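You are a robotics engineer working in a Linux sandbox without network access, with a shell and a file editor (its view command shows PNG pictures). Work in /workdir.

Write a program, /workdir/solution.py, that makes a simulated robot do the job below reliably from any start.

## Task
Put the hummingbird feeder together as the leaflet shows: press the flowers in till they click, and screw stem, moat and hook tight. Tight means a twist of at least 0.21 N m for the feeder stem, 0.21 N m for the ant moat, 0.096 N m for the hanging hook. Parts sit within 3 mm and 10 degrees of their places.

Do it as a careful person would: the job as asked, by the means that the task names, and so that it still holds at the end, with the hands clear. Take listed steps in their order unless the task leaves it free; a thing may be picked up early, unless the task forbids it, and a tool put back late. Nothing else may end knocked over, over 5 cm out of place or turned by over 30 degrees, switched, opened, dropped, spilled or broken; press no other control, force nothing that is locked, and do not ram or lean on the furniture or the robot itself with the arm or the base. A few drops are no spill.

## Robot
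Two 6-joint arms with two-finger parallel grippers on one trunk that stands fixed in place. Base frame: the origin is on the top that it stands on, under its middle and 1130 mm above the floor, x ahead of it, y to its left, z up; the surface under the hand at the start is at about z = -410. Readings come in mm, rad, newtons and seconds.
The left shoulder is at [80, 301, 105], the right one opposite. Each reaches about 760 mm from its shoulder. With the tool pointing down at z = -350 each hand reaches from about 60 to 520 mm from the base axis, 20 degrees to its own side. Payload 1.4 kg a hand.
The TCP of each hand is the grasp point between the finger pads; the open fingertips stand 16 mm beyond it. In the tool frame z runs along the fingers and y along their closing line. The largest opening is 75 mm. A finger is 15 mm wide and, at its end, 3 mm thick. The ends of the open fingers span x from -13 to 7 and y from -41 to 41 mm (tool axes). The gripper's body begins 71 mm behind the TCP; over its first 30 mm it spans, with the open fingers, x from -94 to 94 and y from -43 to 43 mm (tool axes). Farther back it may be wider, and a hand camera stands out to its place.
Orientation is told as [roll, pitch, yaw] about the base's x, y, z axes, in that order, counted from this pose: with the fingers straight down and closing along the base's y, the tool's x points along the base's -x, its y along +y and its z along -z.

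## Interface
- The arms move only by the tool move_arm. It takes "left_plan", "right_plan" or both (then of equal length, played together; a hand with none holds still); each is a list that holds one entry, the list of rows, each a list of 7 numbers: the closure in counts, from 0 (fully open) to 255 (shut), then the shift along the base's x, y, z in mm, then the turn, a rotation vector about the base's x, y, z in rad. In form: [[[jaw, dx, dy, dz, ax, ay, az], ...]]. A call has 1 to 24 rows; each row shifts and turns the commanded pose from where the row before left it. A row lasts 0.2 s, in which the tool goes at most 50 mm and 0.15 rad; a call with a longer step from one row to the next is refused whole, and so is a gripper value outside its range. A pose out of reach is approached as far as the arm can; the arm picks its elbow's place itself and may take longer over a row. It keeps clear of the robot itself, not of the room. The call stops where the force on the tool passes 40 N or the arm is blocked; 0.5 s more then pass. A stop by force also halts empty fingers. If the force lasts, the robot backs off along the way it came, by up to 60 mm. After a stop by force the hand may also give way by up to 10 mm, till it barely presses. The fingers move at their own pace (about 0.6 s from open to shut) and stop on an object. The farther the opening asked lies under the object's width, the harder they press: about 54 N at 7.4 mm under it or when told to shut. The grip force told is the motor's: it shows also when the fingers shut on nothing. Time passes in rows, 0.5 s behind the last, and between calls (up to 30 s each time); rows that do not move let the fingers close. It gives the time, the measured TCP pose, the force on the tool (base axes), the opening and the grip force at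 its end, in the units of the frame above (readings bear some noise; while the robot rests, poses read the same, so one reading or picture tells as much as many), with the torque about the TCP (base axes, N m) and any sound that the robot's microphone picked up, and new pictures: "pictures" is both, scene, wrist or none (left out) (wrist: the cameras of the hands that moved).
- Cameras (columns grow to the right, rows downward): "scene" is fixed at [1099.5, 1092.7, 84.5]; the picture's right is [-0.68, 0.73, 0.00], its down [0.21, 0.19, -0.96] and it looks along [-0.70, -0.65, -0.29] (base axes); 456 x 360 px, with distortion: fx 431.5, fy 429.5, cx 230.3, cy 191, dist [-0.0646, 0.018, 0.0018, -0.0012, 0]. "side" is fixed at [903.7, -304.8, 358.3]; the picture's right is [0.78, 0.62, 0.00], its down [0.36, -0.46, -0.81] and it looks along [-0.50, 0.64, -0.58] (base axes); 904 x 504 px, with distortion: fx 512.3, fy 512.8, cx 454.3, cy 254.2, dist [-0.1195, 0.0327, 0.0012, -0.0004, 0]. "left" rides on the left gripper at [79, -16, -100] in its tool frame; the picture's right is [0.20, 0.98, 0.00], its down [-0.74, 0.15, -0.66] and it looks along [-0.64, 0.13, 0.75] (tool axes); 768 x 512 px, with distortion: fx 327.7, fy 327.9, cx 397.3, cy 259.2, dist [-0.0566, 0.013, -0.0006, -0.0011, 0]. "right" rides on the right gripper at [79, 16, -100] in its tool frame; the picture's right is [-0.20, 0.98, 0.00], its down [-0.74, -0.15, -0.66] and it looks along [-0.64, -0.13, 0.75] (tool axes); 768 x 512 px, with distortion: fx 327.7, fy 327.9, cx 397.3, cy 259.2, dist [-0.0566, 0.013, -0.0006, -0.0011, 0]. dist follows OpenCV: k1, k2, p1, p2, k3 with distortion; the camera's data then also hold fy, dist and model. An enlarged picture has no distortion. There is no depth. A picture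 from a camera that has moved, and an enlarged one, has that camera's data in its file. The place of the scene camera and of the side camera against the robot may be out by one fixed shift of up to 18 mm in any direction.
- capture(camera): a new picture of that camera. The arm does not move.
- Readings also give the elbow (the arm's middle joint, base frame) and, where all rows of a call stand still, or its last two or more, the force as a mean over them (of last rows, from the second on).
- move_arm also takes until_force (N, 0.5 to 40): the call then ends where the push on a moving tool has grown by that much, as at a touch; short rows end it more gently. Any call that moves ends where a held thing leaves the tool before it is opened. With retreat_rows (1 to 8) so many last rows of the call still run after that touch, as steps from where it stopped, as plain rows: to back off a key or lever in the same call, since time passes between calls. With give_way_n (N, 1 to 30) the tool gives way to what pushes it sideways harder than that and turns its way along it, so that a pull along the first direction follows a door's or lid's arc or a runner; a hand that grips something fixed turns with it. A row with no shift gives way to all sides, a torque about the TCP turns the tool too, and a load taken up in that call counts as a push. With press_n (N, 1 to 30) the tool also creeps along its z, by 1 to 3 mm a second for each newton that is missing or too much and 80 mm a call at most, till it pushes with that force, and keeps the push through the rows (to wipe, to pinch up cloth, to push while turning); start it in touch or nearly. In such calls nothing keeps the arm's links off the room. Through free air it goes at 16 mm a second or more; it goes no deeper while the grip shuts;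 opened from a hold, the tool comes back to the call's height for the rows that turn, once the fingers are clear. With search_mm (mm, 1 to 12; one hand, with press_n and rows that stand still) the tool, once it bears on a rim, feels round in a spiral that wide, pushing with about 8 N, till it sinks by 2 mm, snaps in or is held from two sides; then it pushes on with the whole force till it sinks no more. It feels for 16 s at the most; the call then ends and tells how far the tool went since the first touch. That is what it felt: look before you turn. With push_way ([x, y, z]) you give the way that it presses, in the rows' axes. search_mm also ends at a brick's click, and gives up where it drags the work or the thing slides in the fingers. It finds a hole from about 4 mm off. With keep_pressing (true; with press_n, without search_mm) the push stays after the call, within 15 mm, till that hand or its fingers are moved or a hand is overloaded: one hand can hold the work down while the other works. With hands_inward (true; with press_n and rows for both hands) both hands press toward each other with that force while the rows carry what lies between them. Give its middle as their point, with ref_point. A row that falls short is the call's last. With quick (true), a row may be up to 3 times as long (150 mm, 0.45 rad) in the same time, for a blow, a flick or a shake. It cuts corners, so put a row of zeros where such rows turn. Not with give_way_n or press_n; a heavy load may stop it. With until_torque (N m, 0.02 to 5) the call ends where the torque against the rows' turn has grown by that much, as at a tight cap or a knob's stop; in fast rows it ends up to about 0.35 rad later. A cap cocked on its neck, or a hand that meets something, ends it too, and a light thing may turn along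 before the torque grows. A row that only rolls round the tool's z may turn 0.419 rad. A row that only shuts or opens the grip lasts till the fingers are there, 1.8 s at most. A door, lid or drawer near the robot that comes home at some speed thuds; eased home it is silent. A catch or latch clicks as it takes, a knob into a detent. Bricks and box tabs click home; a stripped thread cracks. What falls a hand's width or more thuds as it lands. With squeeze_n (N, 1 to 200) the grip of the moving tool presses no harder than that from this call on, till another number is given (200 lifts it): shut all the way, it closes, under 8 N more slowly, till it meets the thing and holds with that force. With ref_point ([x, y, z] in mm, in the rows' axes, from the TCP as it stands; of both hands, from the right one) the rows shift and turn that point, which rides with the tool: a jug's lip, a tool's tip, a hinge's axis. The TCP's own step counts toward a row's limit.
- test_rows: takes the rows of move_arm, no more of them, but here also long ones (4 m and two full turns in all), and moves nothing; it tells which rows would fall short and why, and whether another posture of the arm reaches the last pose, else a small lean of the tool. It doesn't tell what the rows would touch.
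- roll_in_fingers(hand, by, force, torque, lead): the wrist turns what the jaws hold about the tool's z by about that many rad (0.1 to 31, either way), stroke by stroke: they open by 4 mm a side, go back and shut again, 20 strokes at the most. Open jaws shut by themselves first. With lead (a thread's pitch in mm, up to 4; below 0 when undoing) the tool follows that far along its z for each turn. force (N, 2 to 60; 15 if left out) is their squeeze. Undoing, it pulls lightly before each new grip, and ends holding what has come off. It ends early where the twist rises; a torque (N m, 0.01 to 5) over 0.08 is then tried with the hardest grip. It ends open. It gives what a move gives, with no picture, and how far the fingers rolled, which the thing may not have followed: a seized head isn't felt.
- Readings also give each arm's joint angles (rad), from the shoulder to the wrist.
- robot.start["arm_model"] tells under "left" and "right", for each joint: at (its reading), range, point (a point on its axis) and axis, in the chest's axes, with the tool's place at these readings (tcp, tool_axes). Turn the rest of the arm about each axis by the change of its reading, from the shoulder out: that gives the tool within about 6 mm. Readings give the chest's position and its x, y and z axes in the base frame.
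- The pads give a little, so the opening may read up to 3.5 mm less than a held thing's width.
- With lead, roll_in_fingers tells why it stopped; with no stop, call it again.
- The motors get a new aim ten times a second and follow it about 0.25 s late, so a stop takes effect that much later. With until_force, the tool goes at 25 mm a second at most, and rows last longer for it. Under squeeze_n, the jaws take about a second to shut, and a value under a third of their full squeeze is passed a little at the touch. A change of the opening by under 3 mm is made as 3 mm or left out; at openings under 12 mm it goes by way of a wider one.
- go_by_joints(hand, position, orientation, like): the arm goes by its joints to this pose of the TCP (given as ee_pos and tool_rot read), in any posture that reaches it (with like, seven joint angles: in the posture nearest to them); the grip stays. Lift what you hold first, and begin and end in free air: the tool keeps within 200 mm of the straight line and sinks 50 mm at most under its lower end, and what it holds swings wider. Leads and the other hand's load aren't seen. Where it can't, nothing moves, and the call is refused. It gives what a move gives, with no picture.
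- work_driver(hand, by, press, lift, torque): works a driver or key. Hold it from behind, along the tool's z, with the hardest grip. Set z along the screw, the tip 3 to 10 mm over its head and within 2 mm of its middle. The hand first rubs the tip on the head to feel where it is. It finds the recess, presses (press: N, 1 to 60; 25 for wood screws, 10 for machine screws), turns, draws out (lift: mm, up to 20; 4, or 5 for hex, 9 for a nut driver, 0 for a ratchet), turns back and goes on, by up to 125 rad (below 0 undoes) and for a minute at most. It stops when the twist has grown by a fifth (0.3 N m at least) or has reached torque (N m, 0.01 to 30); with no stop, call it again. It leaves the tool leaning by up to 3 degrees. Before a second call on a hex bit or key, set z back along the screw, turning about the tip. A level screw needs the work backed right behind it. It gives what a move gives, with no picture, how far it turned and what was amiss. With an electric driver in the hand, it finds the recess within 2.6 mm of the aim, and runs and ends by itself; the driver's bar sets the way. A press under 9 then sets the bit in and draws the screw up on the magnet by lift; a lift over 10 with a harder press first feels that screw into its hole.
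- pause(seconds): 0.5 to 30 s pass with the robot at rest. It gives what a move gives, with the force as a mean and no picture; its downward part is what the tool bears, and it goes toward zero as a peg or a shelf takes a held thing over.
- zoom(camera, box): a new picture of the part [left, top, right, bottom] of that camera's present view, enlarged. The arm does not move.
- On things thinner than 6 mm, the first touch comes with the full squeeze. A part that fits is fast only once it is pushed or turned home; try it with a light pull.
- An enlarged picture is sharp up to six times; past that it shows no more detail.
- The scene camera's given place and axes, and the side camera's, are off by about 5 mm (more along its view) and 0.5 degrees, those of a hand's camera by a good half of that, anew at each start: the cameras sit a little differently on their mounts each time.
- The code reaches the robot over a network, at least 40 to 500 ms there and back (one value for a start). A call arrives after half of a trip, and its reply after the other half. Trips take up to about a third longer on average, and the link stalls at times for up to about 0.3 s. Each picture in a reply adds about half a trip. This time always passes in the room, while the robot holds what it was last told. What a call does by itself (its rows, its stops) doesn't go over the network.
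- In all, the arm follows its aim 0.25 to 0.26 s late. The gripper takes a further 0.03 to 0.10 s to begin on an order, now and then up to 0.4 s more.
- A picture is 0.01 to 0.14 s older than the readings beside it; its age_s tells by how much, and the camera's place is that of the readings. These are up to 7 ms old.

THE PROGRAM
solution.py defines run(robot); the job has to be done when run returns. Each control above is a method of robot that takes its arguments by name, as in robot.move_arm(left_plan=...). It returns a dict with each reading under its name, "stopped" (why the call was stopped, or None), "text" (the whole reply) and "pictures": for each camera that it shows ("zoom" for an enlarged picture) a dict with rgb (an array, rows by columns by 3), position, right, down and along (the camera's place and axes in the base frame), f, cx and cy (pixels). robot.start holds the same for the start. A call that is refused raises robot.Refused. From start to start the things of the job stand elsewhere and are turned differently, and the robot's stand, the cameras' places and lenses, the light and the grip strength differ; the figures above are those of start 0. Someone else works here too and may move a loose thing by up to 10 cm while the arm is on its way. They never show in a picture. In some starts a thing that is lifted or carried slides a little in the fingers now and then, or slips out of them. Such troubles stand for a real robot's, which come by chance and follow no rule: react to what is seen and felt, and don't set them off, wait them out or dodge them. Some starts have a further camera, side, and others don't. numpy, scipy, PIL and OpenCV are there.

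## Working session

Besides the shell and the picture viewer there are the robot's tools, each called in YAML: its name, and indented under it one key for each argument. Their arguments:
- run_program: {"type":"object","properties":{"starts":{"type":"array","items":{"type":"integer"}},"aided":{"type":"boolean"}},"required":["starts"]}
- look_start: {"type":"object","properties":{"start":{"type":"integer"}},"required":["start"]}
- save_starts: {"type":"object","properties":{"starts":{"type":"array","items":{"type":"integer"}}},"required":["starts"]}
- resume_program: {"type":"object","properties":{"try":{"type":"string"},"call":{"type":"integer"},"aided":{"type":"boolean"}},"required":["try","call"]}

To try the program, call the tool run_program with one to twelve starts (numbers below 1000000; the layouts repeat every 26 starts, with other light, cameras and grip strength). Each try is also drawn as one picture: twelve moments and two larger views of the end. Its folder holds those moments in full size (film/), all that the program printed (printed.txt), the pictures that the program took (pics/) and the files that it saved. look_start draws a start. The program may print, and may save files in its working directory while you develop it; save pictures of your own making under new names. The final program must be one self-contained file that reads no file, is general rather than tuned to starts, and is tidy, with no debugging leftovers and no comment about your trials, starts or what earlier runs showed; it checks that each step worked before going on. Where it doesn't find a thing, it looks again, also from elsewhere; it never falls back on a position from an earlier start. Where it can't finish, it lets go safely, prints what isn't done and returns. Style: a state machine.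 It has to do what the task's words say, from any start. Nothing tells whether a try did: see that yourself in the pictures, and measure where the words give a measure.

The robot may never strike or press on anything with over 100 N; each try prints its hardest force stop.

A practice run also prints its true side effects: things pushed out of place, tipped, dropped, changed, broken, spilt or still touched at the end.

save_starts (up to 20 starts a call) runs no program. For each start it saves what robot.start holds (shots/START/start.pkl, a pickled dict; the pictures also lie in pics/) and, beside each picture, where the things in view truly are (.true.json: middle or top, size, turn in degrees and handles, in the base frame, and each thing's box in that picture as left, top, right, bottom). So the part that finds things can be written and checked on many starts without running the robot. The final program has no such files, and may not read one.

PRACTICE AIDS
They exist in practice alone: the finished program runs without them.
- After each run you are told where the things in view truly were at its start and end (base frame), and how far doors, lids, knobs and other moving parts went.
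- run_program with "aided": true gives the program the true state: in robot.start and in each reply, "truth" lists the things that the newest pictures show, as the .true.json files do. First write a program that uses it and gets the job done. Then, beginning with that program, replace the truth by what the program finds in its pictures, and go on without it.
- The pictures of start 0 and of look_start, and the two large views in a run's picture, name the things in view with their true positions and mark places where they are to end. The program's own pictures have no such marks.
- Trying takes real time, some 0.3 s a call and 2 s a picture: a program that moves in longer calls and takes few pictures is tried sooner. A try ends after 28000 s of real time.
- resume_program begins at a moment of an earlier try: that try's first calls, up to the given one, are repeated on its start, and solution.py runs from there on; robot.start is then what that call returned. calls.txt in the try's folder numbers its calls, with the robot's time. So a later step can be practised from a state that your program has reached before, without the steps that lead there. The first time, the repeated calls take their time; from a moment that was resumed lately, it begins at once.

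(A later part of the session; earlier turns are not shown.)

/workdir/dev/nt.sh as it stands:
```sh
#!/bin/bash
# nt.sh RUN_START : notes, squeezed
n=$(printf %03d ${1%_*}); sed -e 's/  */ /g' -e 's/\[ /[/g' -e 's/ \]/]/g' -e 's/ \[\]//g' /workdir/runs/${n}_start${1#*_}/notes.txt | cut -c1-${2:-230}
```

```bash
cd /workdir/dev; ./nt.sh 35_359 200 | head -90
```

```text
[1] == SURVEY None
[46] calibrated 0.94 0.50
[46] survey [1, 2, 5, 4, 3, 5, 4, 3, 5, 4, 5, 5, 7, 5, 2] 12
[46] calibrated 0.88 0.49
[46] survey [1, 2, 5, 4, 4, 5, 4, 3, 5, 4, 6, 5, 7, 5, 2] 12
[46] calibrated 0.88 0.47
[46] survey [1, 2, 5, 4, 4, 5, 4, 3, 5, 4, 6, 5, 7, 5, 2] 12
[46] bench [('dish', 'T(345 356 z0 y64 t0)'), ('ring', 'T(315 130 z0 y93 t0)'), ('guard', 'T(506 145 z0 y100 t0)'), ('cover', 'T(260 551 z0 y88 t0)'), ('shade', 'T(393 725 z0 y69 t0)'), ('moat', 'T(35
[46] == CHOOSE None
[46] == APPROACH ring
[50] down [1.53 0.9 0.64] [0. 0. 0. 0. 0. 0.] [-0.9 1. -1. -1. -1. -0.9]
[51] look 80 [-0.18 -1.31 -0.14] -27.41 yaw -37.68 tilt -0.00 T(315 130 z0 y93 t0)
[53] down [-0.15 1.5 0.06] [1. -0. -1. 2. 2. 1.] [-1. 1. -1. -1. -1. -1.]
[54] look 25 [-58.5 72.88 -0.25] -27.01 yaw -8.31 tilt -0.00 T(256 201 z0 y93 t0)
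[56] down [1.54 0.65 -0.11] [0. -1. 1. 0. -0. -1.] [-0.9 1. -1. -1. -1. -0.9]
[57] look 80 [0.19 -0.49 -0.25] -27.38 yaw -66.92 tilt -0.00 T(256 201 z0 y93 t0)
[58] down [-1.01 1.29 0.83] [1. -0. -1. 1. -0. -2.] [-0.9 1. -1. -1. -1. -0.9]
[59] look 25 [-0.58 0.01 -0.26] -27.02 yaw -67.10 tilt -0.00 T(256 201 z0 y93 t0)
[59] == GRASP ring
[60] down [0.89 -0.16 -0.1] [0. -2. 3. 0. 0. -2.] [-0.9 1. -1. -1. -1. -0.9]
[61] at grasp [0.89 -0.43 -0.33] T(256 201 z0 y93 t0)
[63] closed 3.90 T(259 194 z0 y98 t0)
[65] held 3 0.93 [0.68 -7.2 0.] [-0.26 -0.22] T(260 193 z45 y98 t1) [253.83 186.12 44.1]
[65] == CARRY ring
[65] DROP ring 9 24
[67] SETBACK the ring has slipped out of the fingers
[67] == RECOVER ring
[68] LOST T(278 222 z10 y121 t6) [352.09 292.03 140.38]
[70] == CHOOSE ring
[70] == SEEK ring
[81] == CHOOSE ring
[81] == APPROACH ring
[85] down [1.85 1.25 -0.79] [0. -1. -0. 4. 2. -0.] [-0.9 1. -1. -1. -1. -0.9]
[86] resized ring 0.76 [-0.73 -4.94 9.73]
[86] look 80 [3.12 0.07 -0.01] 0.90 yaw 38.63 tilt -0.00 T(278 222 z10 y121 t6)
[87] down [-1.82 0.91 0.16] [-1. 0. -2. 4. 2. -2.] [-0.9 1. -1. -1. -1. -0.9]
[88] SETBACK the ring is not where it was
[88] == RECOVER ring
[92] == CHOOSE ring
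[92] == SEEK ring
[103] == CHOOSE ring
[103] == APPROACH ring
[107] down [1.49 0. -0.52] [-1. -0. 2. 1. 2. 1.] [-0.9 1. -1. -1. -1. -0.9]
[108] resized ring 0.77 [0.72 -2.63 9.62]
[108] look 80 [4.58 2.37 -0.01] 0.93 yaw 39.15 tilt -0.00 T(278 222 z10 y121 t6)
[109] down [-0.02 0.3 -0.1] [-0. 0. 1. 0. 1. 0.] [-0.9 1. -1. -1. -1. -0.9]
[110] SETBACK the ring is not where it was
[110] == RECOVER ring
[114] == CHOOSE ring
[114] == SEEK ring
[126] == CHOOSE ring
[126] == APPROACH ring
[130] down [1.59 0.46 0.48] [-1. 1. 1. 0. -0. 1.] [-0.9 1. -1. -1. -1. -0.9]
[131] resized ring 0.77 [-1.24 -4.22 9.45]
[131] look 80 [2.48 0.65 -0.01] 1.11 yaw 38.50 tilt -0.00 T(278 222 z10 y121 t6)
[132] down [0.46 -0.37 -0.26] [-1. -0. 2. -0. 0. -1.] [-0.9 1. -1. -1. -1. -0.9]
[133] SETBACK the ring is not where it was
[133] == RECOVER ring
[137] == CHOOSE ring
[137] == SEEK ring
[148] == CHOOSE ring
[148] == APPROACH ring
[152] down [0.98 0.59 0.88] [-2. 0. 1. -1. -1. 0.] [-0.9 1. -1. -1. -1. -0.9]
[153] resized ring 0.77 [1.71 -1.98 9.64]
[153] look 80 [5.64 3.13 -0.01] 1.14 yaw 39.34 tilt -0.00 T(278 222 z10 y121 t6)
[154] down [0.33 0.36 0.06] [-1. -1. 3. -1. -0. 0.] [-0.9 1. -1. -1. -1. -0.9]
[155] SETBACK the ring is not where it was
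[155] == RECOVER ring
[159] == CHOOSE ring
[159] == SEEK ring
[170] == CHOOSE ring
[170] == APPROACH ring
[174] down [1.34 1.08 -0.34] [-2. -1. 3. -0. -1. 1.] [-0.9 1. -1. -1. -1. -0.9]
[175] resized ring 0.72 [0.08 -3.75 9.82]
[175] look 80 [4.02 1.4 -0.01] 0.89 yaw 38.86 tilt -0.00 T(278 222 z10 y121 t6)
[176] down [-0.11 -1.08 -0.41] [-3. -1. 3. -2. -1. -0.] [-0.9 1. -1. -1. -1. -0.9]
[177] SETBACK the ring is not where it was
[177] == RECOVER ring
[181] == CHOOSE ring
[181] == SEEK ring
[192] == CHOOSE ring
[192] == APPROACH ring
[196] down [2.26 0.01 0.44] [-1. 0. -0. 2. -1. 3.] [-0.9 1. -1. -1. -1. -0.9]
[197] resized ring 0.73 [0.62 -3.3 9.75]
[197] look 80 [4.63 1.81 -0.01] 0.93 yaw 38.84 tilt -0.00 T(278 222 z10 y121 t6)
[198] down [-1.12 0.94 0.08] [-2. -1. 0. 0. -3. 0.] [-0.9 1. -1. -1. -1. -0.9]
[199] SETBACK the ring is not where it was
[199] == RECOVER ring
[203] == CHOOSE ring
[203] == SEEK ring
```

```bash
cd /workdir/dev; cat p30_vision.py p35_tumbled.py
```

```text
# ---------------------------------------------------------------- pictures

def tone(colour):
    """Hue shares and a lightly weighted brightness, so that shadows change it little."""
    total = colour.sum(-1, keepdims=True) + 0.06
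    return np.concatenate([(colour + 0.02) / total, 0.08 * np.log(total)], -1)


TONES = tone(np.array(list(COLOURS.values())))
ALIKE = {"yellow": ["brass"], "brass": ["yellow"], "white": ["clear"], "clear": ["white"]}


class View:
    """One picture with its camera; colours are relative to the table top's."""

    def __init__(self, picture, pose, table_colour):
        self.pose = pose
        self.focal = np.array([picture["f"], picture.get("fy", picture["f"])])
        self.centre = np.array([picture["cx"], picture["cy"]])
        self.dist = np.array(picture.get("dist", np.zeros(5)), float)
        self.colour = cv2.GaussianBlur(picture["rgb"].astype(np.float32), (0, 0), 0.8)
        self.colour /= np.float32(table_colour)
        self.size = np.array(self.colour.shape[1::-1])
        self.hidden = np.zeros(self.colour.shape[:2], np.uint8)
        scores = tone(self.colour) @ np.float32(TONES.T) - np.float32((TONES ** 2).sum(1) / 2)
        self.nearest = scores.argmax(-1).astype(np.uint8)

    def project(self, points):
        q = self.pose.inverse(points)
        depth = np.maximum(q[..., 2], 1.0)
        x, y = np.clip(q[..., 0] / depth, -3, 3), np.clip(q[..., 1] / depth, -3, 3)
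        k1, k2, p1, p2, k3 = self.dist
        r2 = x * x + y * y
        gain = 1 + r2 * (k1 + r2 * (k2 + r2 * k3))
        return self.centre + self.focal * np.stack(
            [x * gain + 2 * p1 * x * y + p2 * (r2 + 2 * x * x),
             y * gain + 2 * p2 * x * y + p1 * (r2 + 2 * y * y)], -1)

    def rays(self, pixels):
        matrix = np.diag([*self.focal, 1.0])
        matrix[:2, 2] = self.centre
        flat = cv2.undistortPoints(np.reshape(pixels, (-1, 1, 2)).astype(float), matrix, self.dist)
        return unit(np.c_[flat[:, 0], np.ones(len(flat))] @ self.pose.R.T)

    def scale(self, point):
        """Pixels to the millimetre at a point."""
        return self.focal[0] / max(self.pose.inverse(point)[2], 20.0)

    def frames(self, point, margin):
        """Whether a point lies in the picture, or less than margin (mm) outside it."""
        beyond = np.abs(self.project(point) - self.size / 2) - self.size / 2
        return self.pose.inverse(point)[2] > 40 and beyond.max() < margin * self.scale(point)

    def shows(self, pixels):
        inside = np.all((pixels >= 2) & (pixels < self.size - 3), axis=-1)
        u, v = np.moveaxis(np.clip(pixels, 0, self.size - 1).astype(int), -1, 0)
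        return inside & (self.hidden[v, u] == 0)

    def sample(self, pixels):
        """Colours at a two-dimensional array of pixels."""
        return cv2.remap(self.colour, pixels.astype(np.float32), None, cv2.INTER_LINEAR,
                         borderMode=cv2.BORDER_REPLICATE)

    def hide(self, points):
        """Leaves out of account what lies behind the hull of these points."""
        if np.all(self.pose.inverse(points)[:, 2] > 5):
            outline = cv2.convexHull(self.project(points).round().astype(np.int32))
            cv2.fillConvexPoly(self.hidden, outline, 1)
            cv2.polylines(self.hidden, [outline], True, 1, 4)

    def copy(self):
        view = copy.copy(self)
        view.hidden = self.hidden.copy()
        return view

    def without(self, parts):
        view = self.copy()
        for part in parts:
            view.hide(part.contours(self.pose.p, 8.0)[0])
        return view

    def has_colour(self, points, name, strictly=False):
        """For each point: 1 if it is seen in that colour, -1 if in another, 0 if it is not seen."""
        right = np.isin(COLOUR_NAMES, [name] + ([] if strictly else ALIKE.get(name, [])))
        pixels = self.project(points) + 0.5
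        u, v = np.moveaxis(np.clip(pixels, 0, self.size - 1).astype(int), -1, 0)
        return np.where(right[self.nearest[v, u]], 1, -1) * self.shows(pixels)


def spot(view, parts, radius, step=3.0):
    """Finds the level shift, within radius, for which the colours of some parts agree best.

    Returns that shift and the agreement, which is 1 at best.
    """
    eye, (middle, size) = view.pose.p, extent(parts)
    across = turn_onto(UP, unit(middle - eye))[:, :2]
    grid = np.mgrid[-1:1:48j, -1:1:48j].reshape(2, -1).T
    rays = unit(middle + 1.1 * (size + 6) * grid @ across.T - eye)
    reach, colour, _ = first_hit(parts, eye, rays)
    hit = np.isfinite(reach)
    border = cv2.dilate(np.uint8(hit.reshape(48, 48)), np.ones((7, 7), np.uint8)).ravel() > hit
    points = eye + rays * np.where(hit, reach, np.linalg.norm(middle - eye))[:, None]
    colours, counts = np.unique(colour[hit], return_counts=True)
    groups = [(hit & (colour == c), c, np.sqrt(n)) for c, n in zip(colours, counts) if n > 8]
    total = sum(weight for *_, weight in groups)
    groups.append((border, colours[counts.argmax()], -total))
    offsets = np.arange(-(radius // step), radius // step + 1) * step
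    shifts = np.stack(np.meshgrid(offsets, offsets, 0), -1).reshape(-1, 3)
    score = np.zeros(len(shifts))
    for chosen, c, weight in groups:
        probes = points[chosen]
        if len(probes):
            probes = probes[np.linspace(0, len(probes) - 1, min(len(probes), 50)).astype(int)]
            agreement = view.has_colour(shifts[:, None] + probes, COLOUR_NAMES[c], weight < 0)
            score += weight * agreement.mean(1)
    score /= 2 * total
    best = np.argmax(score - 0.03 * np.linalg.norm(shifts, axis=1) / radius)
    return shifts[best], score[best]


def find_spin(view, part):
    """Turns the part about its axis till its marks agree with the view; tells how well they do."""
    points, colour, sign, symmetry = MARKS[part.kind]
    angles = np.arange(60) * 2 * np.pi / 60 / symmetry
    turned = np.array([points @ turn(UP * angle).T for angle in angles])
    score = sign * view.has_colour(part.pose(turned), colour).mean(1)
    peak = np.maximum(0, score - (score.max() + np.median(score)) / 2)
    peak *= np.abs(wrap(symmetry * (angles - angles[score.argmax()]))) < 1.3
    angle = np.angle(np.sum(peak * np.exp(1j * symmetry * angles))) / symmetry
    part.pose = part.pose @ Pose(R=turn(UP * angle))
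    return (score.max() - score.min()) / 2


class Edges:
    """The changes of colour that some parts should cause in a view, and where they do."""

    def __init__(self, view, parts, others, spacing):
        eye = view.pose.p
        found = [part.contours(eye, spacing) for part in parts]
        points, tangents = (np.vstack(column) for column in zip(*found))
        seen = view.shows(view.project(points))
        points, tangents = points[seen], tangents[seen]
        across = unit(np.cross(points - eye, tangents))
        scene = [*parts, *others]
        t0, c0, _ = first_hit(scene, eye, unit(points - 0.08 * across - eye))
        t1, c1, _ = first_hit(scene, eye, unit(points + 0.08 * across - eye))
        if parts[0].kind == "flower":          # the holder may lie behind it
            c0[np.isinf(t0)] = c1[np.isinf(t1)] = COLOUR_NAMES.index("wood")
        keep = (c0 != c1) & (np.minimum(t0, t1) > np.linalg.norm(points - eye, axis=1) - 2)
        self.view = view
        self.points = points[keep]
        self.change = TONES[c1[keep]] - TONES[c0[keep]]
        along = unit(view.project(self.points + 0.1 * tangents[keep]) - view.project(self.points))
        normal = along[:, ::-1] * [1, -1]
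        aside = view.project(self.points + 0.1 * across[keep]) - view.project(self.points)
        self.normal = normal * np.sign(np.sum(normal * aside, 1))[:, None]

    def search(self, reach):
        """Looks for each edge up to reach pixels to either side of where it should be."""
        view = self.view
        offsets = np.arange(-int(reach) - 5, int(reach) + 6)
        start = view.project(self.points)
        line = start[:, None] + offsets[:, None] * self.normal[:, None]
        aside = 1.5 * (self.normal[:, ::-1] * [1, -1])[:, None]
        colour = sum(view.sample(line + k * aside) for k in (-1, 0, 1)) / 3
        strength = np.sum(self.change ** 2, 1)
        level = np.einsum("nsk,nk->ns", tone(colour), self.change / strength[:, None])
        rise = (level[:, 4:] - level[:, :-4])[:, 3:-3] * view.shows(line[:, 5:-5])
        best = np.argmax(np.minimum(rise, 0.7 + 0.1 * rise)
                         * np.exp(-0.5 * (offsets[5:-5] / (1.2 * reach)) ** 2), 1)
        rows = np.arange(len(best))[:, None]
        self.found = rise[rows[:, 0], best] > 0.22
        window = colour[rows, best[:, None] + np.arange(1, 10)] ** 2
        span = window[:, -1] - window[:, 0]
        share = np.einsum("nsk,nk->ns", window - window[:, :1], span)
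        share = np.clip(share / (np.sum(span ** 2, 1)[:, None] + 1e-9), 0, 1)
        offset = offsets[5 + best] + 4.5 - share.sum(1)
        self.pixels = start + offset[:, None] * self.normal
        self.weight = self.found * np.minimum(1, strength / 0.12 ** 2)
        self.plainness = np.minimum(1, strength / 0.04 ** 2) ** 2

    def misfit(self, points):
        return np.sum((self.view.project(points) - self.pixels) * self.normal, 1)


class Fit:
    """What a view tells of a pose: share and length of the agreeing edges, linear equations."""

    def __init__(self, pose, share=0.0, length=0.0, equations=np.zeros((7, 7))):
        self.pose, self.share, self.length = pose, share, length
        self.good = share > 0.5
        self.equations = np.linalg.qr(equations, mode="r")[:6]

    def misfit(self, pose):
        return self.equations @ np.r_[self.pose.step_to(pose), 1]

    def slopes_about(self, point):
        """How the misfit grows with a shift, and with a turn about a point."""
        shift, twist = self.equations[:, :3], self.equations[:, 3:6]
        return np.c_[shift, twist + np.cross(self.pose.p - point, shift)]


def fit(view, parts, others=(), slack=6.0, shift=10.0, tilt=0.05, spin=0.01):
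    """Moves the parts as one body onto their edges in the view.

    slack is how far (mm) they may be off in the picture; shift (mm), tilt and spin (rad) tell how
    well their pose is known. The first part's pose stands for the whole.
    """
    first = parts[0].pose
    seats = [first.inverse @ part.pose for part in parts]
    scale = view.scale(first.p)
    prior = np.diag(np.r_[np.ones(3) / np.square(shift), np.ones(3) / tilt ** 2])
    prior[3:, 3:] += np.outer(first.axis, first.axis) * (1 / spin ** 2 - 1 / tilt ** 2)
    spacing = np.clip(max(part.shape[:, 2].max() for part in parts) / 16, 0.8, 3.0)
    reach = max(slack * scale, 4)
    for _ in range(int(np.ceil(np.log(reach / 4) / np.log(1.7))) + 2):
        edges = Edges(view, parts, others, spacing)
        if len(edges.points) < 12:
            return Fit(first)
        edges.search(reach)
        pose = parts[0].pose
        local = pose.inverse(edges.points)
        for cutoff in np.geomspace(1.5 * reach, max(reach / 2.5, 2.5), 4):
            error = edges.misfit(pose(local))
            slopes = np.stack([edges.misfit(pose.nudged(step)(local)) - error
                               for step in 1e-4 * np.eye(6)], 1) / 1e-4
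            weight = edges.weight * np.maximum(0, 1 - (error / cutoff) ** 2) ** 2
            weight = weight / (0.5 * cutoff) ** 2 * min(1, 60 / (weight.sum() + 1e-9))
            information = slopes.T @ (weight[:, None] * slopes) + prior
            pull = slopes.T @ (weight * error) + prior @ first.step_to(pose)
            pose = pose.nudged(-np.linalg.solve(information, pull))
        for part, seat in zip(parts, seats):
            part.pose = pose @ seat
        reach = max(reach / 1.7, 4)
    error = edges.misfit(pose(local))
    agreeing = edges.plainness[edges.found & (np.abs(error) < max(1.5, 0.5 * scale))].sum()
    return Fit(pose, agreeing / edges.plainness.sum(), agreeing * spacing,
               np.sqrt(weight)[:, None] * np.c_[slopes, error])


def measure(view, part, others, radius, sink=0.3, tilt=0.008):
    """Fits a part that stands within radius of where it is thought to be.

    It is left where it was unless the fit is good. A wide part may look a little too large or
    small; it is then fitted at another distance and slid back to its height.
    """
    before = part.pose
    if radius < 50 and not view.frames(part.middle, part.size / 3):
        return Fit(before)
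    shift, score = spot(view, [part], radius) if radius else (0, 1)
    if score < (0.35 if radius > 50 and part.small else 0.15):
        return Fit(before)
    turns, spin = (np.radians([0, 24, 48]), 0.2) if part.kind == "flower" else ([0], 0.01)
    for depth, start in itertools.product((sink,) if part.small or sink > 1 else (sink, 3.0),
                                          (shift, 0) if 0 < radius < 10 else (shift,)):
        clear, leeway, results = view.copy(), (np.array([8, 8, depth]), tilt, spin), []
        if part.kind == "hook":
            clear.hide(before.shifted(start)(WIRE_BALL))
        for angle in turns:
            part.pose = before.shifted(start) @ Pose(R=turn(UP * angle))
            results.append(fit(clear, [part], others, 5.0, *leeway))
        part.pose = max(results, key=lambda result: result.share).pose
        result = fit(clear, [part], others, 1.5, *leeway)
        if result.good and result.length > 1.5 * part.radius:
            if depth > sink:
                note("   resized", part.kind, result.share, part.pose.p - before.p)
                part.pose = part.pose.slid(part.middle - view.pose.p, before.p[2] - part.pose.p[2])
            return result
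    part.pose = before
    return Fit(before)


def search(views, part, known, **leeway):
    """Seeks a part all over the table, apart from the known ones; returns a view that shows it."""
    found = []
    for view in views:
        masked = view.without(known)
        for x, y in itertools.product(range(250, 620, 120), range(-100, 870, 120)):
            trial = Part(part.kind, Pose([x, y, part.pose.p[2]], part.pose.R))
            if view.frames(trial.middle, 70):
                shift, score = spot(masked, [trial], 60, 4)
                found.append((score, trial.pose.shifted(shift), view))
    for score, pose, view in sorted(found, key=lambda entry: -entry[0])[:5]:
        trial = Part(part.kind, pose)
        if score > 0.35 and measure(view, trial, known, 0, **leeway).good:
            part.pose = trial.pose
            return view
    return None


def find_fingertip(view, point):
    """The pixel of a dark fingertip near a point; the view is given in tool axes."""
    y, z = np.mgrid[-9:9:0.1, -18:12:0.1]
    plane = point + np.stack([0 * y, y, z], -1)
    colour = view.sample(view.project(plane))
    level = np.minimum(colour.max(-1) + 2 * np.ptp(colour, axis=-1), 1.0)
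    dark = level < (np.percentile(level[:, :40], 20) + np.median(level[:, -40:])) / 2
    _, labels = cv2.connectedComponents(cv2.morphologyEx(np.uint8(dark), cv2.MORPH_OPEN,
                                                         np.ones((7, 7), np.uint8)))
    finger = labels == np.bincount(labels[:, :40].ravel(), dark[:, :40].ravel()).argmax()
    end = z[finger].max()
    cap = finger & (z > end - 0.8)
    if end > 11 or np.ptp(y[cap]) > 4.5:
        return None
    return view.project(point + [0, y[cap].mean(), end + 0.05])

# ---------------------------------------------------------------- finding what has fallen

# The colour of each part, the others that it may show, and that of a mark on one of its ends.
TINTS = {
    "ring": ("red", "", ""), "guard": ("white", "clear", ""), "cover": ("red", "", ""),
    "flower": ("yellow brass", "orange", "orange"), "stem": ("red", "brass yellow", "brass yellow"),
    "shade": ("green", "", ""), "moat": ("red", "brass yellow", "brass yellow"),
    "hook": ("brass yellow", "wood", ""),
}


def unexplained(view, known, *tints):
    """For each set of colours, a map of the view: 1 where it shows one of them that no known
    part accounts for, below 0 where it shows another, 0 where it cannot tell."""
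    grid = np.moveaxis(np.mgrid[1:view.size[1]:3, 1:view.size[0]:3][::-1], 0, -1)
    reach, colour, _ = first_hit(known, view.pose.p, view.rays(grid))

    def widened(flags):
        coarse = np.uint8(flags.reshape(grid.shape[:2]))
        return cv2.dilate(cv2.resize(coarse, view.size), np.ones((5, 5)))

    for names in tints:
        own = np.isin(COLOUR_NAMES, names.split())
        level = np.where(own[view.nearest], 1 - widened(own[colour]),
                         0.4 * widened(reach < np.inf) - 0.6)
        yield np.float32(level * (view.hidden == 0))


def blurred_at(image, view, points, blur):
    smooth = cv2.GaussianBlur(image, (0, 0), blur)
    return cv2.remap(smooth, view.project(points).astype(np.float32), None, cv2.INTER_LINEAR)


def stray_colour(views, part, known, top):
    """The point below top at which the views agree on seeing the part's colour; None if nowhere."""
    (x0, y0), (x1, y1) = TABLE
    points = np.moveaxis(np.mgrid[x0:x1:3, y0:y1:3, TABLE_Z + 6:top:4], 0, -1)
    points = points.reshape(len(points), -1, 3)
    votes, voters = 0, 1
    for view in views:
        level, = unexplained(view, known, TINTS[part.kind][0])
        blur = 0.55 * part.size * view.focal[0] / (view.pose.p[2] - TABLE_Z)
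        votes += np.sqrt(blurred_at(np.maximum(0, level), view, points, blur))
        votes += 0.3 * blurred_at(np.minimum(0, level), view, points, blur)
        voters += view.shows(view.project(points))
    votes = votes / voters - np.linalg.norm((points - part.pose.p) * [1, 1, 3], axis=-1) / 6000
    note("   votes", part.kind, votes.max(), points.reshape(-1, 3)[votes.argmax()])
    return points.reshape(-1, 3)[votes.argmax()] if votes.max() > 0.04 else None


class Screen:
    """What a view shows round a point, laid out for matching with drawings of a part."""

    HALF, PLAY = 32, 22                    # half the drawing's width, and how far it may shift

    def __init__(self, view, known, tints, centre, pitch):
        self.eye, self.pitch = view.pose.p, pitch
        self.marked = np.isin(COLOUR_NAMES, tints[2].split())
        span = np.arange(-self.HALF - self.PLAY, self.HALF + self.PLAY + 1) * pitch
        across = turn_onto(UP, unit(centre - self.eye))[:, :2]
        points = centre + np.dstack(np.meshgrid(span, span)) @ across.T
        self.rays = unit(points - self.eye)
        body, mark, colour = (
            blurred_at(image, view, points, 0.3 * pitch * view.scale(centre))
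            for image in (*unexplained(view, known, " ".join(tints), tints[2]), view.colour))
        slope = np.sqrt(np.square(np.gradient(np.log(colour + 0.08), axis=(0, 1))).sum((0, 3)))
        crease = (np.minimum(1, slope / 0.12) - 0.4) * cv2.dilate(np.abs(body), np.ones((5, 5)))
        self.evidence = np.float32(np.dstack([body, 6 * (mark + 0.3), crease]))

    def match(self, part):
        """How well outline, mark and creases agree at the best shift; also the ray to that place,
        and how much of the part has its colour there."""
        drawn = self.rays[self.PLAY:-self.PLAY, self.PLAY:-self.PLAY]
        reach, colour, _ = first_hit([part], self.eye, drawn.reshape(-1, 3))
        depth = np.minimum(reach, 1e4).reshape(drawn.shape[:2])
        creases = cv2.Laplacian(depth, -1) > 0.7 * self.pitch
        layers = [depth < 1e4, self.marked[colour].reshape(depth.shape),
                  2500 * creases / creases.sum()]
        response = cv2.matchTemplate(self.evidence, np.float32(np.dstack(layers)), cv2.TM_CCORR)
        row, column = np.unravel_index(response.argmax(), response.shape)
        body = self.evidence[row:row + len(depth), column:column + len(depth), 0][layers[0]]
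        return response.max(), self.rays[row + self.HALF, column + self.HALF], body.mean()


def see_tumbled(view, part, others):
    """Measures anew a part that does not stand upright; tells whether it is still there."""
    before = part.pose
    if not fit(view, [part], others, 4, 2.0, 0.04, 0.05).good:
        part.pose = before
    note("   tumbled", before.step_to(part.pose)[:3], spot(view, [part], 6)[1])
    return spot(view, [part], 6)[1] > 0.2


def find_attitude(views, part, known, centre):
    """Tries the part turned every way about a centre; tells whether some pose suits the views."""
    model = Part("whole hook" if part.kind == "hook" else part.kind, part.pose)
    screens = [Screen(view, known, TINTS[part.kind], centre, model.size / 30)
               for view in views if view.frames(centre, 0)]

    def rate(R):
        model.pose = Pose(centre, R) @ Pose(-UP * model.height / 2)
        gains, rays, shares = zip(*(screen.match(model) for screen in screens))
        across = np.eye(3) - np.einsum("ni,nj->nij", rays, rays)
        pull = np.einsum("nij,nj->i", across, [screen.eye - centre for screen in screens])
        model.pose = model.pose.shifted(np.linalg.solve(across.sum(0) + 0.01 * np.eye(3), pull))
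        gap = model.lowest - TABLE_Z
        return (sum(gains) * (1 - 0.02 * max(0, -2 - gap)), np.mean(shares),
                model.pose.shifted(-UP * gap if gap < 3 else 0))

    if len(screens) < 2:
        return False
    random = np.random.default_rng(0)
    trials = [rate(R) for R in Rotation.random(600, random).as_matrix()]
    for count, steps, stride in ((14, 25, 0.25), (3, 50, 0.12)):
        trials = sorted(trials, key=lambda trial: -trial[0])[:count]
        for index in list(range(count)) * steps:
            R = turn(random.normal(size=3) * stride * random.random()) @ trials[index][2].R
            trials[index] = max(trials[index], rate(R), key=lambda trial: trial[0])
    _, share, pose = max(trials, key=lambda trial: trial[0])
    note("   attitude", part.kind, share, pose.p - UP * TABLE_Z, np.degrees(np.arccos(pose.axis[2])), truth(Part(part.kind, pose)))
    if share > 0.35:
        part.pose = pose
    return share > 0.35
```

```bash
cd /workdir/dev; cat p20_parts.py p25_steps.py; cat d00_dev.py; cat dz.py
```

```text
# ---------------------------------------------------------------- the parts

# Colours are given relative to the table top's.
COLOURS = {
    "table": (1.0, 1.0, 1.0), "red": (0.9, 0.25, 0.32), "green": (0.3, 0.65, 0.45),
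    "yellow": (1.15, 0.97, 0.38), "orange": (1.1, 0.6, 0.25), "brass": (0.75, 0.6, 0.22),
    "white": (1.15, 1.22, 1.38), "clear": (0.95, 1.0, 1.09), "dark": (0.25, 0.22, 0.25),
    "wood": (0.8, 0.65, 0.45),
}
COLOUR_NAMES = list(COLOURS)
PORTS = circle(40, 10, 6)                  # the mouths of the cover's holes


def lathe(colour, *outline, at=(0.0, 0.0)):
    """Segments (x, y, r0, z0, r1, z1, colour) of a surface turned about a vertical axis."""
    return [(*at, *a, *b, COLOUR_NAMES.index(colour)) for a, b in zip(outline, outline[1:])]


def stud(z, length):
    return lathe("brass", (2.9, z), (2.9, z + length - 1), (2, z + length), (0, z + length))


def petals():
    return sum((lathe("yellow", (0, 12.8), (5.3, 12.8), (5.3, 21), (0, 21), at=point[:2])
                for point in circle(7.3, 0, 5)), [])


# Each shape stands on its own z = 0, sizes in mm.
SHAPES = {name: np.array(segments) for name, segments in {
    "dish": lathe("clear", (56, 0), (60, 3), (60, 13), (66, 15), (66, 17), (60, 17), (60, 34),
                  (58, 34), (58, 3), (0, 3))
    + lathe("red", (11.8, 3), (11.8, 10), (8, 10), (8, 47), (5.5, 50), (0, 50)) + stud(50, 12),
    "ring": lathe("red", (62.2, 0), (64.8, 0), (65.6, 2), (65.6, 10), (65, 11), (61.7, 11),
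                  (61.7, 2), (62.2, 0))
    + lathe("red", (86.4, 0), (90.3, 0), (90.3, 4), (89.3, 5), (86, 5), (86.4, 0)),
    "guard": lathe("white", (8.5, 0), (52, 0), (52, 3), (13, 3), (13, 15), (12, 16), (8.5, 16),
                   (8.5, 0)),
    "cover": lathe("red", (8.5, 6.2), (56, 6.2), (56, 0), (57.5, 0), (57.5, 6), (64, 6), (64, 9),
                   (63, 10), (14, 10), (14, 23), (13, 24), (8.5, 24), (8.5, 6.2)),
    "flower": lathe("yellow", (0, 0), (4, 0), (4.5, 1), (4.5, 12.8))
    + lathe("yellow", (5, 21), (0, 21)) + petals()
    + lathe("orange", (4.5, 21.1), (0, 21.1)) + lathe("dark", (1.5, 21.2), (0, 21.2)),
    "stem": lathe("red", (0, 0), (12.5, 0), (13, 15), (5, 23), (5, 67), (11, 73), (11, 75), (4, 75),
                  (4, 85), (0, 85)) + stud(85, 12),
    "shade": lathe("green", (4.6, 22), (67, 0), (69, 0), (69, 1.5), (40, 16), (13, 25), (13, 34),
                   (4.6, 34), (4.6, 22)),
    "moat": lathe("red", (0, 0), (21, 0), (24, 3), (24, 25), (23, 26), (21.5, 26), (21.5, 3),
                  (7, 3), (7, 29), (0, 29)) + stud(29, 10),
    "hook": lathe("brass", (0, 0), (9.7, 0), (10, 12.5), (1.8, 15.5), (1.8, 27), (0, 27)),
    "stud": stud(0, 10),                                      # the feeder's top, at any stage
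    "socket": lathe("wood", (21, 0), (21, 11), (0, 11)),      # the holder round one flower
}.items()}

# The hook's wire, and the ball that it sweeps as it turns.
WIRE = np.array([(13.2 * np.cos(a), 0, 44 + 13.2 * np.sin(a)) for a in np.linspace(-1.1, 3.2, 24)])
WIRE_BALL = np.vstack([WIRE @ turn(UP * angle).T for angle in np.arange(8) * np.pi / 4])
SHAPES["whole hook"] = np.vstack([SHAPES["hook"]] + [
    lathe("brass", (0, z - 2.3), (2.3, z), (0, z + 2.3), at=(x, 0)) for x, _, z in WIRE])

# What tells how a part is turned: points, the colour they have or lack, and the part's symmetry.
MARKS = {
    "ring": (np.vstack([circle(r, 4, 6) for r in (72, 76, 80)]), "red", 1, 6),
    "cover": (np.vstack([circle(r, 8, 6) for r in (38.5, 40, 41.5)]), "red", -1, 6),
    "hook": (WIRE, "brass", 1, 1),
}


@functools.cache
def surface(kind):
    """Points all over a shape."""
    points = [WIRE_BALL] if kind == "hook" else []
    for x, y, r0, z0, r1, z1, _ in SHAPES[kind]:
        for r, z in np.linspace((r0, z0), (r1, z1), int(np.hypot(r1 - r0, z1 - z0) / 7) + 2):
            points.append(circle(r, z, int(min(2 * r, 8 + r)) + 1) + [x, y, 0])
    return np.unique(np.vstack(points).round(1), axis=0)


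class Part:
    """A shape at a pose."""

    def __init__(self, kind, pose):
        self.kind = kind
        self.pose = pose
        self.shape = SHAPES[kind]
        self.height = self.shape[:, [3, 5]].max()
        self.radius = np.max(self.shape[:, [2, 4]].max(1) + np.hypot(*self.shape[:, :2].T))
        self.size = np.hypot(self.radius, self.height / 2)
        self.small = self.radius < 30
        self.tipping = np.arctan2(self.shape[self.shape[:, 3] < 1, 2].max(), 0.35 * self.height)
        self.ported = False
        self.tries = 0

    def show_ports(self):
        """Adds the holes to the cover's shape, once it is known how the cover is turned."""
        walls = [lathe("red", (4.8, 6.2), (4.8, 9.4), (5.4, 10), at=point[:2]) for point in PORTS]
        self.shape, self.ported = np.vstack([SHAPES[self.kind], *walls]), True

    @property
    def middle(self):
        return self.pose([0, 0, self.height / 2])

    @property
    def upright(self):
        return angle_between(self.pose.axis, UP) < 0.17

    @property
    def lowest(self):
        return self.pose(surface(self.kind))[:, 2].min()

    def cast(self, eye, rays):
        """How far each ray from eye runs till it meets the part, and the colour there."""
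        x, y, r0, z0, r1, z1, colour = self.shape.T
        o = self.pose.inverse(eye)
        d = rays @ self.pose.R
        dx, dy, dz = d[:, :1], d[:, 1:2], d[:, 2:]
        ox, oy = o[0] - x, o[1] - y
        flat = z0 == z1
        slope = (r1 - r0) / np.where(flat, 1, z1 - z0)
        radius = r0 + slope * (o[2] - z0)
        a = dx ** 2 + dy ** 2 - (slope * dz) ** 2
        b = ox * dx + oy * dy - radius * slope * dz
        c = ox ** 2 + oy ** 2 - radius ** 2
        with np.errstate(divide="ignore", invalid="ignore"):
            t = (z0 - o[2]) / dz
            where = ox + t * dx + 1j * (oy + t * dy)
            hit = flat & (t > 0) & ((np.abs(where) - r0) * (np.abs(where) - r1) <= 0)
            if self.ported:
                folded = np.abs(where) * np.exp(1j * wrap(np.angle(where), np.pi / 3))
                hit &= np.abs(folded - PORTS[0, 0]) > np.where(z0 < 10, 4.8, 5.4)
            reach = np.where(hit, t, np.inf)
            root = np.sqrt(b * b - a * c)
            for t in ((-b - root) / a, (-b + root) / a):
                z = o[2] + t * dz
                hit = ~flat & (t > 0) & ((z - z0) * (z - z1) <= 0)
                reach = np.minimum(reach, np.where(hit, t, np.inf))
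        return reach.min(1), colour[reach.argmin(1)].astype(int)

    def contours(self, eye, spacing):
        """Points and tangents on the creases and on the outlines as seen from eye."""
        o = self.pose.inverse(eye)
        points, tangents = [], []
        rims = np.unique(np.r_[self.shape[:, :4], self.shape[:, [0, 1, 4, 5]]], axis=0)
        for x, y, r, z in rims[rims[:, 2] > 0]:
            a = np.linspace(0, 2 * np.pi, max(16, int(2 * np.pi * r / spacing)), endpoint=False)
            points.append(np.c_[x + r * np.cos(a), y + r * np.sin(a), 0 * a + z])
            tangents.append(np.c_[-np.sin(a), np.cos(a), 0 * a])
        for x, y, r0, z0, r1, z1, _ in self.shape:
            if z0 == z1:
                continue
            cosine = (r0 + (r1 - r0) / (z1 - z0) * (o[2] - z0)) / np.hypot(o[0] - x, o[1] - y)
            count = int(np.hypot(r1 - r0, z1 - z0) / spacing + 0.5)
            if abs(cosine) >= 1 or not count:
                continue
            share = (np.arange(count)[:, None] + 0.5) / count
            for side in (-1, 1):
                a = np.arctan2(o[1] - y, o[0] - x) + side * np.arccos(cosine)
                ends = np.array([[x + r * np.cos(a), y + r * np.sin(a), z]
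                                 for r, z in ((r0, z0), (r1, z1))])
                points.append(ends[0] + share * (ends[1] - ends[0]))
                tangents.append(np.tile(unit(ends[1] - ends[0]), (count, 1)))
        return self.pose(np.vstack(points)), np.vstack(tangents) @ self.pose.R.T


def extent(parts):
    """The middle and the radius of a ball round some parts."""
    largest = max(parts, key=lambda part: part.size)
    return largest.middle, max(np.hypot(np.linalg.norm(part.middle - largest.middle), part.size)
                               for part in parts)


def first_hit(parts, eye, rays):
    """Distance, colour and part index of what each ray meets first (the table if nothing)."""
    reach = np.full(len(rays), np.inf)
    colour = np.zeros(len(rays), int)
    which = np.full(len(rays), -1)
    for index, part in enumerate(parts):
        miss = np.linalg.norm(np.cross(rays, part.middle - eye), axis=1)
        near = np.flatnonzero(miss < part.size + 1)
        if len(near):
            t, c = part.cast(eye, rays[near])
            nearer = t < reach[near]
            hit = near[nearer]
            reach[hit], colour[hit], which[hit] = t[nearer], c[nearer], index
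    return reach, colour, which


# The leaflet's steps. Heights are those of a part's foot over the dish's: where it meets its mate,
# where it comes to rest when slid on, and where it is home. twist is what counts as tight.
Step = namedtuple("Step", "kind entry rest home twist")
STEPS = [Step("ring", 34, 18, 18, 0), Step("guard", 50, 10, 10, 0), Step("cover", 44, 28, 28, 0),
         *[Step("flower", 38.5, 30, 29, 0)] * len(PORTS),
         Step("stem", 62, 55, 52, 0.21), Step("shade", 127, 105, 105, 0),
         Step("moat", 149, 142, 139, 0.21), Step("hook", 178, 174, 168, 0.096)]
PITCH = 1.0

import pickle,traceback,time,sys,base64,zlib
np.set_printoptions(precision=2,suppress=True,linewidth=200)
NOTES=[];CALLS=[]
def note(*a):
    t=f"[{len(CALLS)}] "+" ".join(f"{x:.2f}" if isinstance(x,float) else str(x) for x in a);NOTES.append(t)
    if ECHO: print(t)
ECHO=False
def slim(r):
    r=dict(r)
    if r.get('pictures'): r['pictures']={k:dict(v,rgb=None) for k,v in r['pictures'].items()}
    return r
RESUME=None
def fatten(r):
    r=dict(r)
    if r.get('pictures'): r['pictures']={k:dict(v,rgb=(cv2.imread(v['rgb']) if isinstance(v['rgb'],str) else cv2.imdecode(np.frombuffer(v['rgb'],np.uint8),1))[:,:,::-1].copy()) for k,v in r['pictures'].items()}
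    return r
def load_calls(d):
    import glob,os
    st,calls,*parent=pickle.load(open(d+'/calls.pkl','rb'))
    if parent:
        k=0
        if parent[0]:
            st,old=load_calls('/workdir/runs/'+parent[0][0]);k=parent[0][1];calls[:k]=old[:k]
        else:
            for c,v in st['pictures'].items(): v['rgb']=d+'/pics/000_%s.png'%c
        F=[f for f in sorted(glob.glob(d+'/pics/*.png'),key=lambda f:int(os.path.basename(f).split('_')[0])) if not os.path.basename(f).startswith('000_')]
        P=[v for c in calls[k:] for v in c[2].get('pictures',{}).values()]
        assert len(F)==len(P),(len(F),len(P))
        for f,v in zip(F,P): v['rgb']=f
    return st,calls
class Spy:
    def __init__(s,robot):
        s.robot=robot;s.start=robot.start;s.Refused=robot.Refused;s.old=[]
        if RESUME and not getattr(type(robot),'replay',0):
            st,calls=load_calls('/workdir/runs/'+RESUME[0]);s.start=fatten(st);s.old=calls[:RESUME[1]]
        s.truth=s.start.get('truth')
    def __getattr__(s,name):
        def call(**k):
            if len(CALLS)<len(s.old):
                n,kk,r=s.old[len(CALLS)];r=fatten(r)
                if n!=name or kk!=k: NOTES.append('[%d] DIFFERS'%len(CALLS))
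                k=kk
            else: r=getattr(s.robot,name)(**k)
            CALLS.append((name,k,slim(r)))
            if r.get('truth'): s.truth=r['truth'];TRUTH.clear();TRUTH.update(enumerate(r['truth']))
            odd=[l[:150] for l in r.get('text','').split('\n') if (l.startswith(('stopped','heard')) or 'out of reach' in l) and 'as much as was asked' not in l]
            if odd: note('!',odd)
            return r
        return call
def spied(fn):
    def run(robot):
        spy=Spy(robot)
        try: fn(spy)
        except Exception: note(traceback.format_exc());print(NOTES[-1][-1200:])
        if not getattr(type(robot),'replay',0):
            import resource;note('cpu',time.process_time(),'MB',resource.getrusage(0).ru_maxrss//1000);pickle.dump((slim(spy.start),CALLS,RESUME),open('calls.pkl','wb'));open('notes.txt','w').write("\n".join(NOTES)+"\n")
    return run
TRUTH={}
def truth(part):
    T=[t for t in TRUTH.values() if t['name'].split()[-1]==('port' if part.kind=='flower' else part.kind)]
    if not T: return ''
    t=min(T,key=lambda t:np.linalg.norm(np.array(t['centre'][:2])-part.pose.p[:2]))
    return "T(%d %d z%d y%d t%d)"%(*t['centre'][:2],np.mean(t['foot_top_z'])+410-(59 if part.kind=='hook' else part.height)/2+0.5,t['yaw'],t['tilt'])
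class Opener:
    def __init__(s,robot,k): s.robot,s.k=robot,k
    def move_arm(s,left_plan,**o):
        rows=[[r[0] if i<s.k else 60.0,*r[1:]] for i,r in enumerate(left_plan[0])];s.k-=len(rows)
        return s.robot.move_arm(left_plan=[rows],**o)
class Tester(Job):
    def __init__(s,robot):
        super().__init__(robot)
        s.rng=np.random.default_rng(int(robot.start['right_ee_pos'][0]*10)+int(abs(robot.start['left_ee_pos'][1])*10))
        s.drops={int(s.rng.integers(5,11)),int(s.rng.choice([13,12,11,4,4,3,2,2,1,1]))}
    def travel(s,pose):
        hand=s.hand
        if s.seat and len(s.steps) in s.drops:
            s.drops.remove(len(s.steps))
            path=Room(hand,s.bench.obstacles,hand.opening,Part(s.part.kind,s.seat)).route(pose.shifted(UP*9),s.bench.floor)
            far=[i for i,j in enumerate(path) if np.linalg.norm((hand.build.tool(j).p-pose.p)[:2])>130]
            k=int(s.rng.integers(0,max(far+[3])-1))
            note('DROP',s.step.kind,k,len(path))
            robot=hand.robot;hand.robot=Opener(robot,k)
            try: hand.go(path[:k+2])
            finally: hand.robot=robot
            hand.set_opening(0);s.feel_held()
        return super().travel(pose)
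TIME_LIMIT=3300
run=spied(lambda robot:(Tester if 'truth' in robot.start else Job)(robot).run())
```

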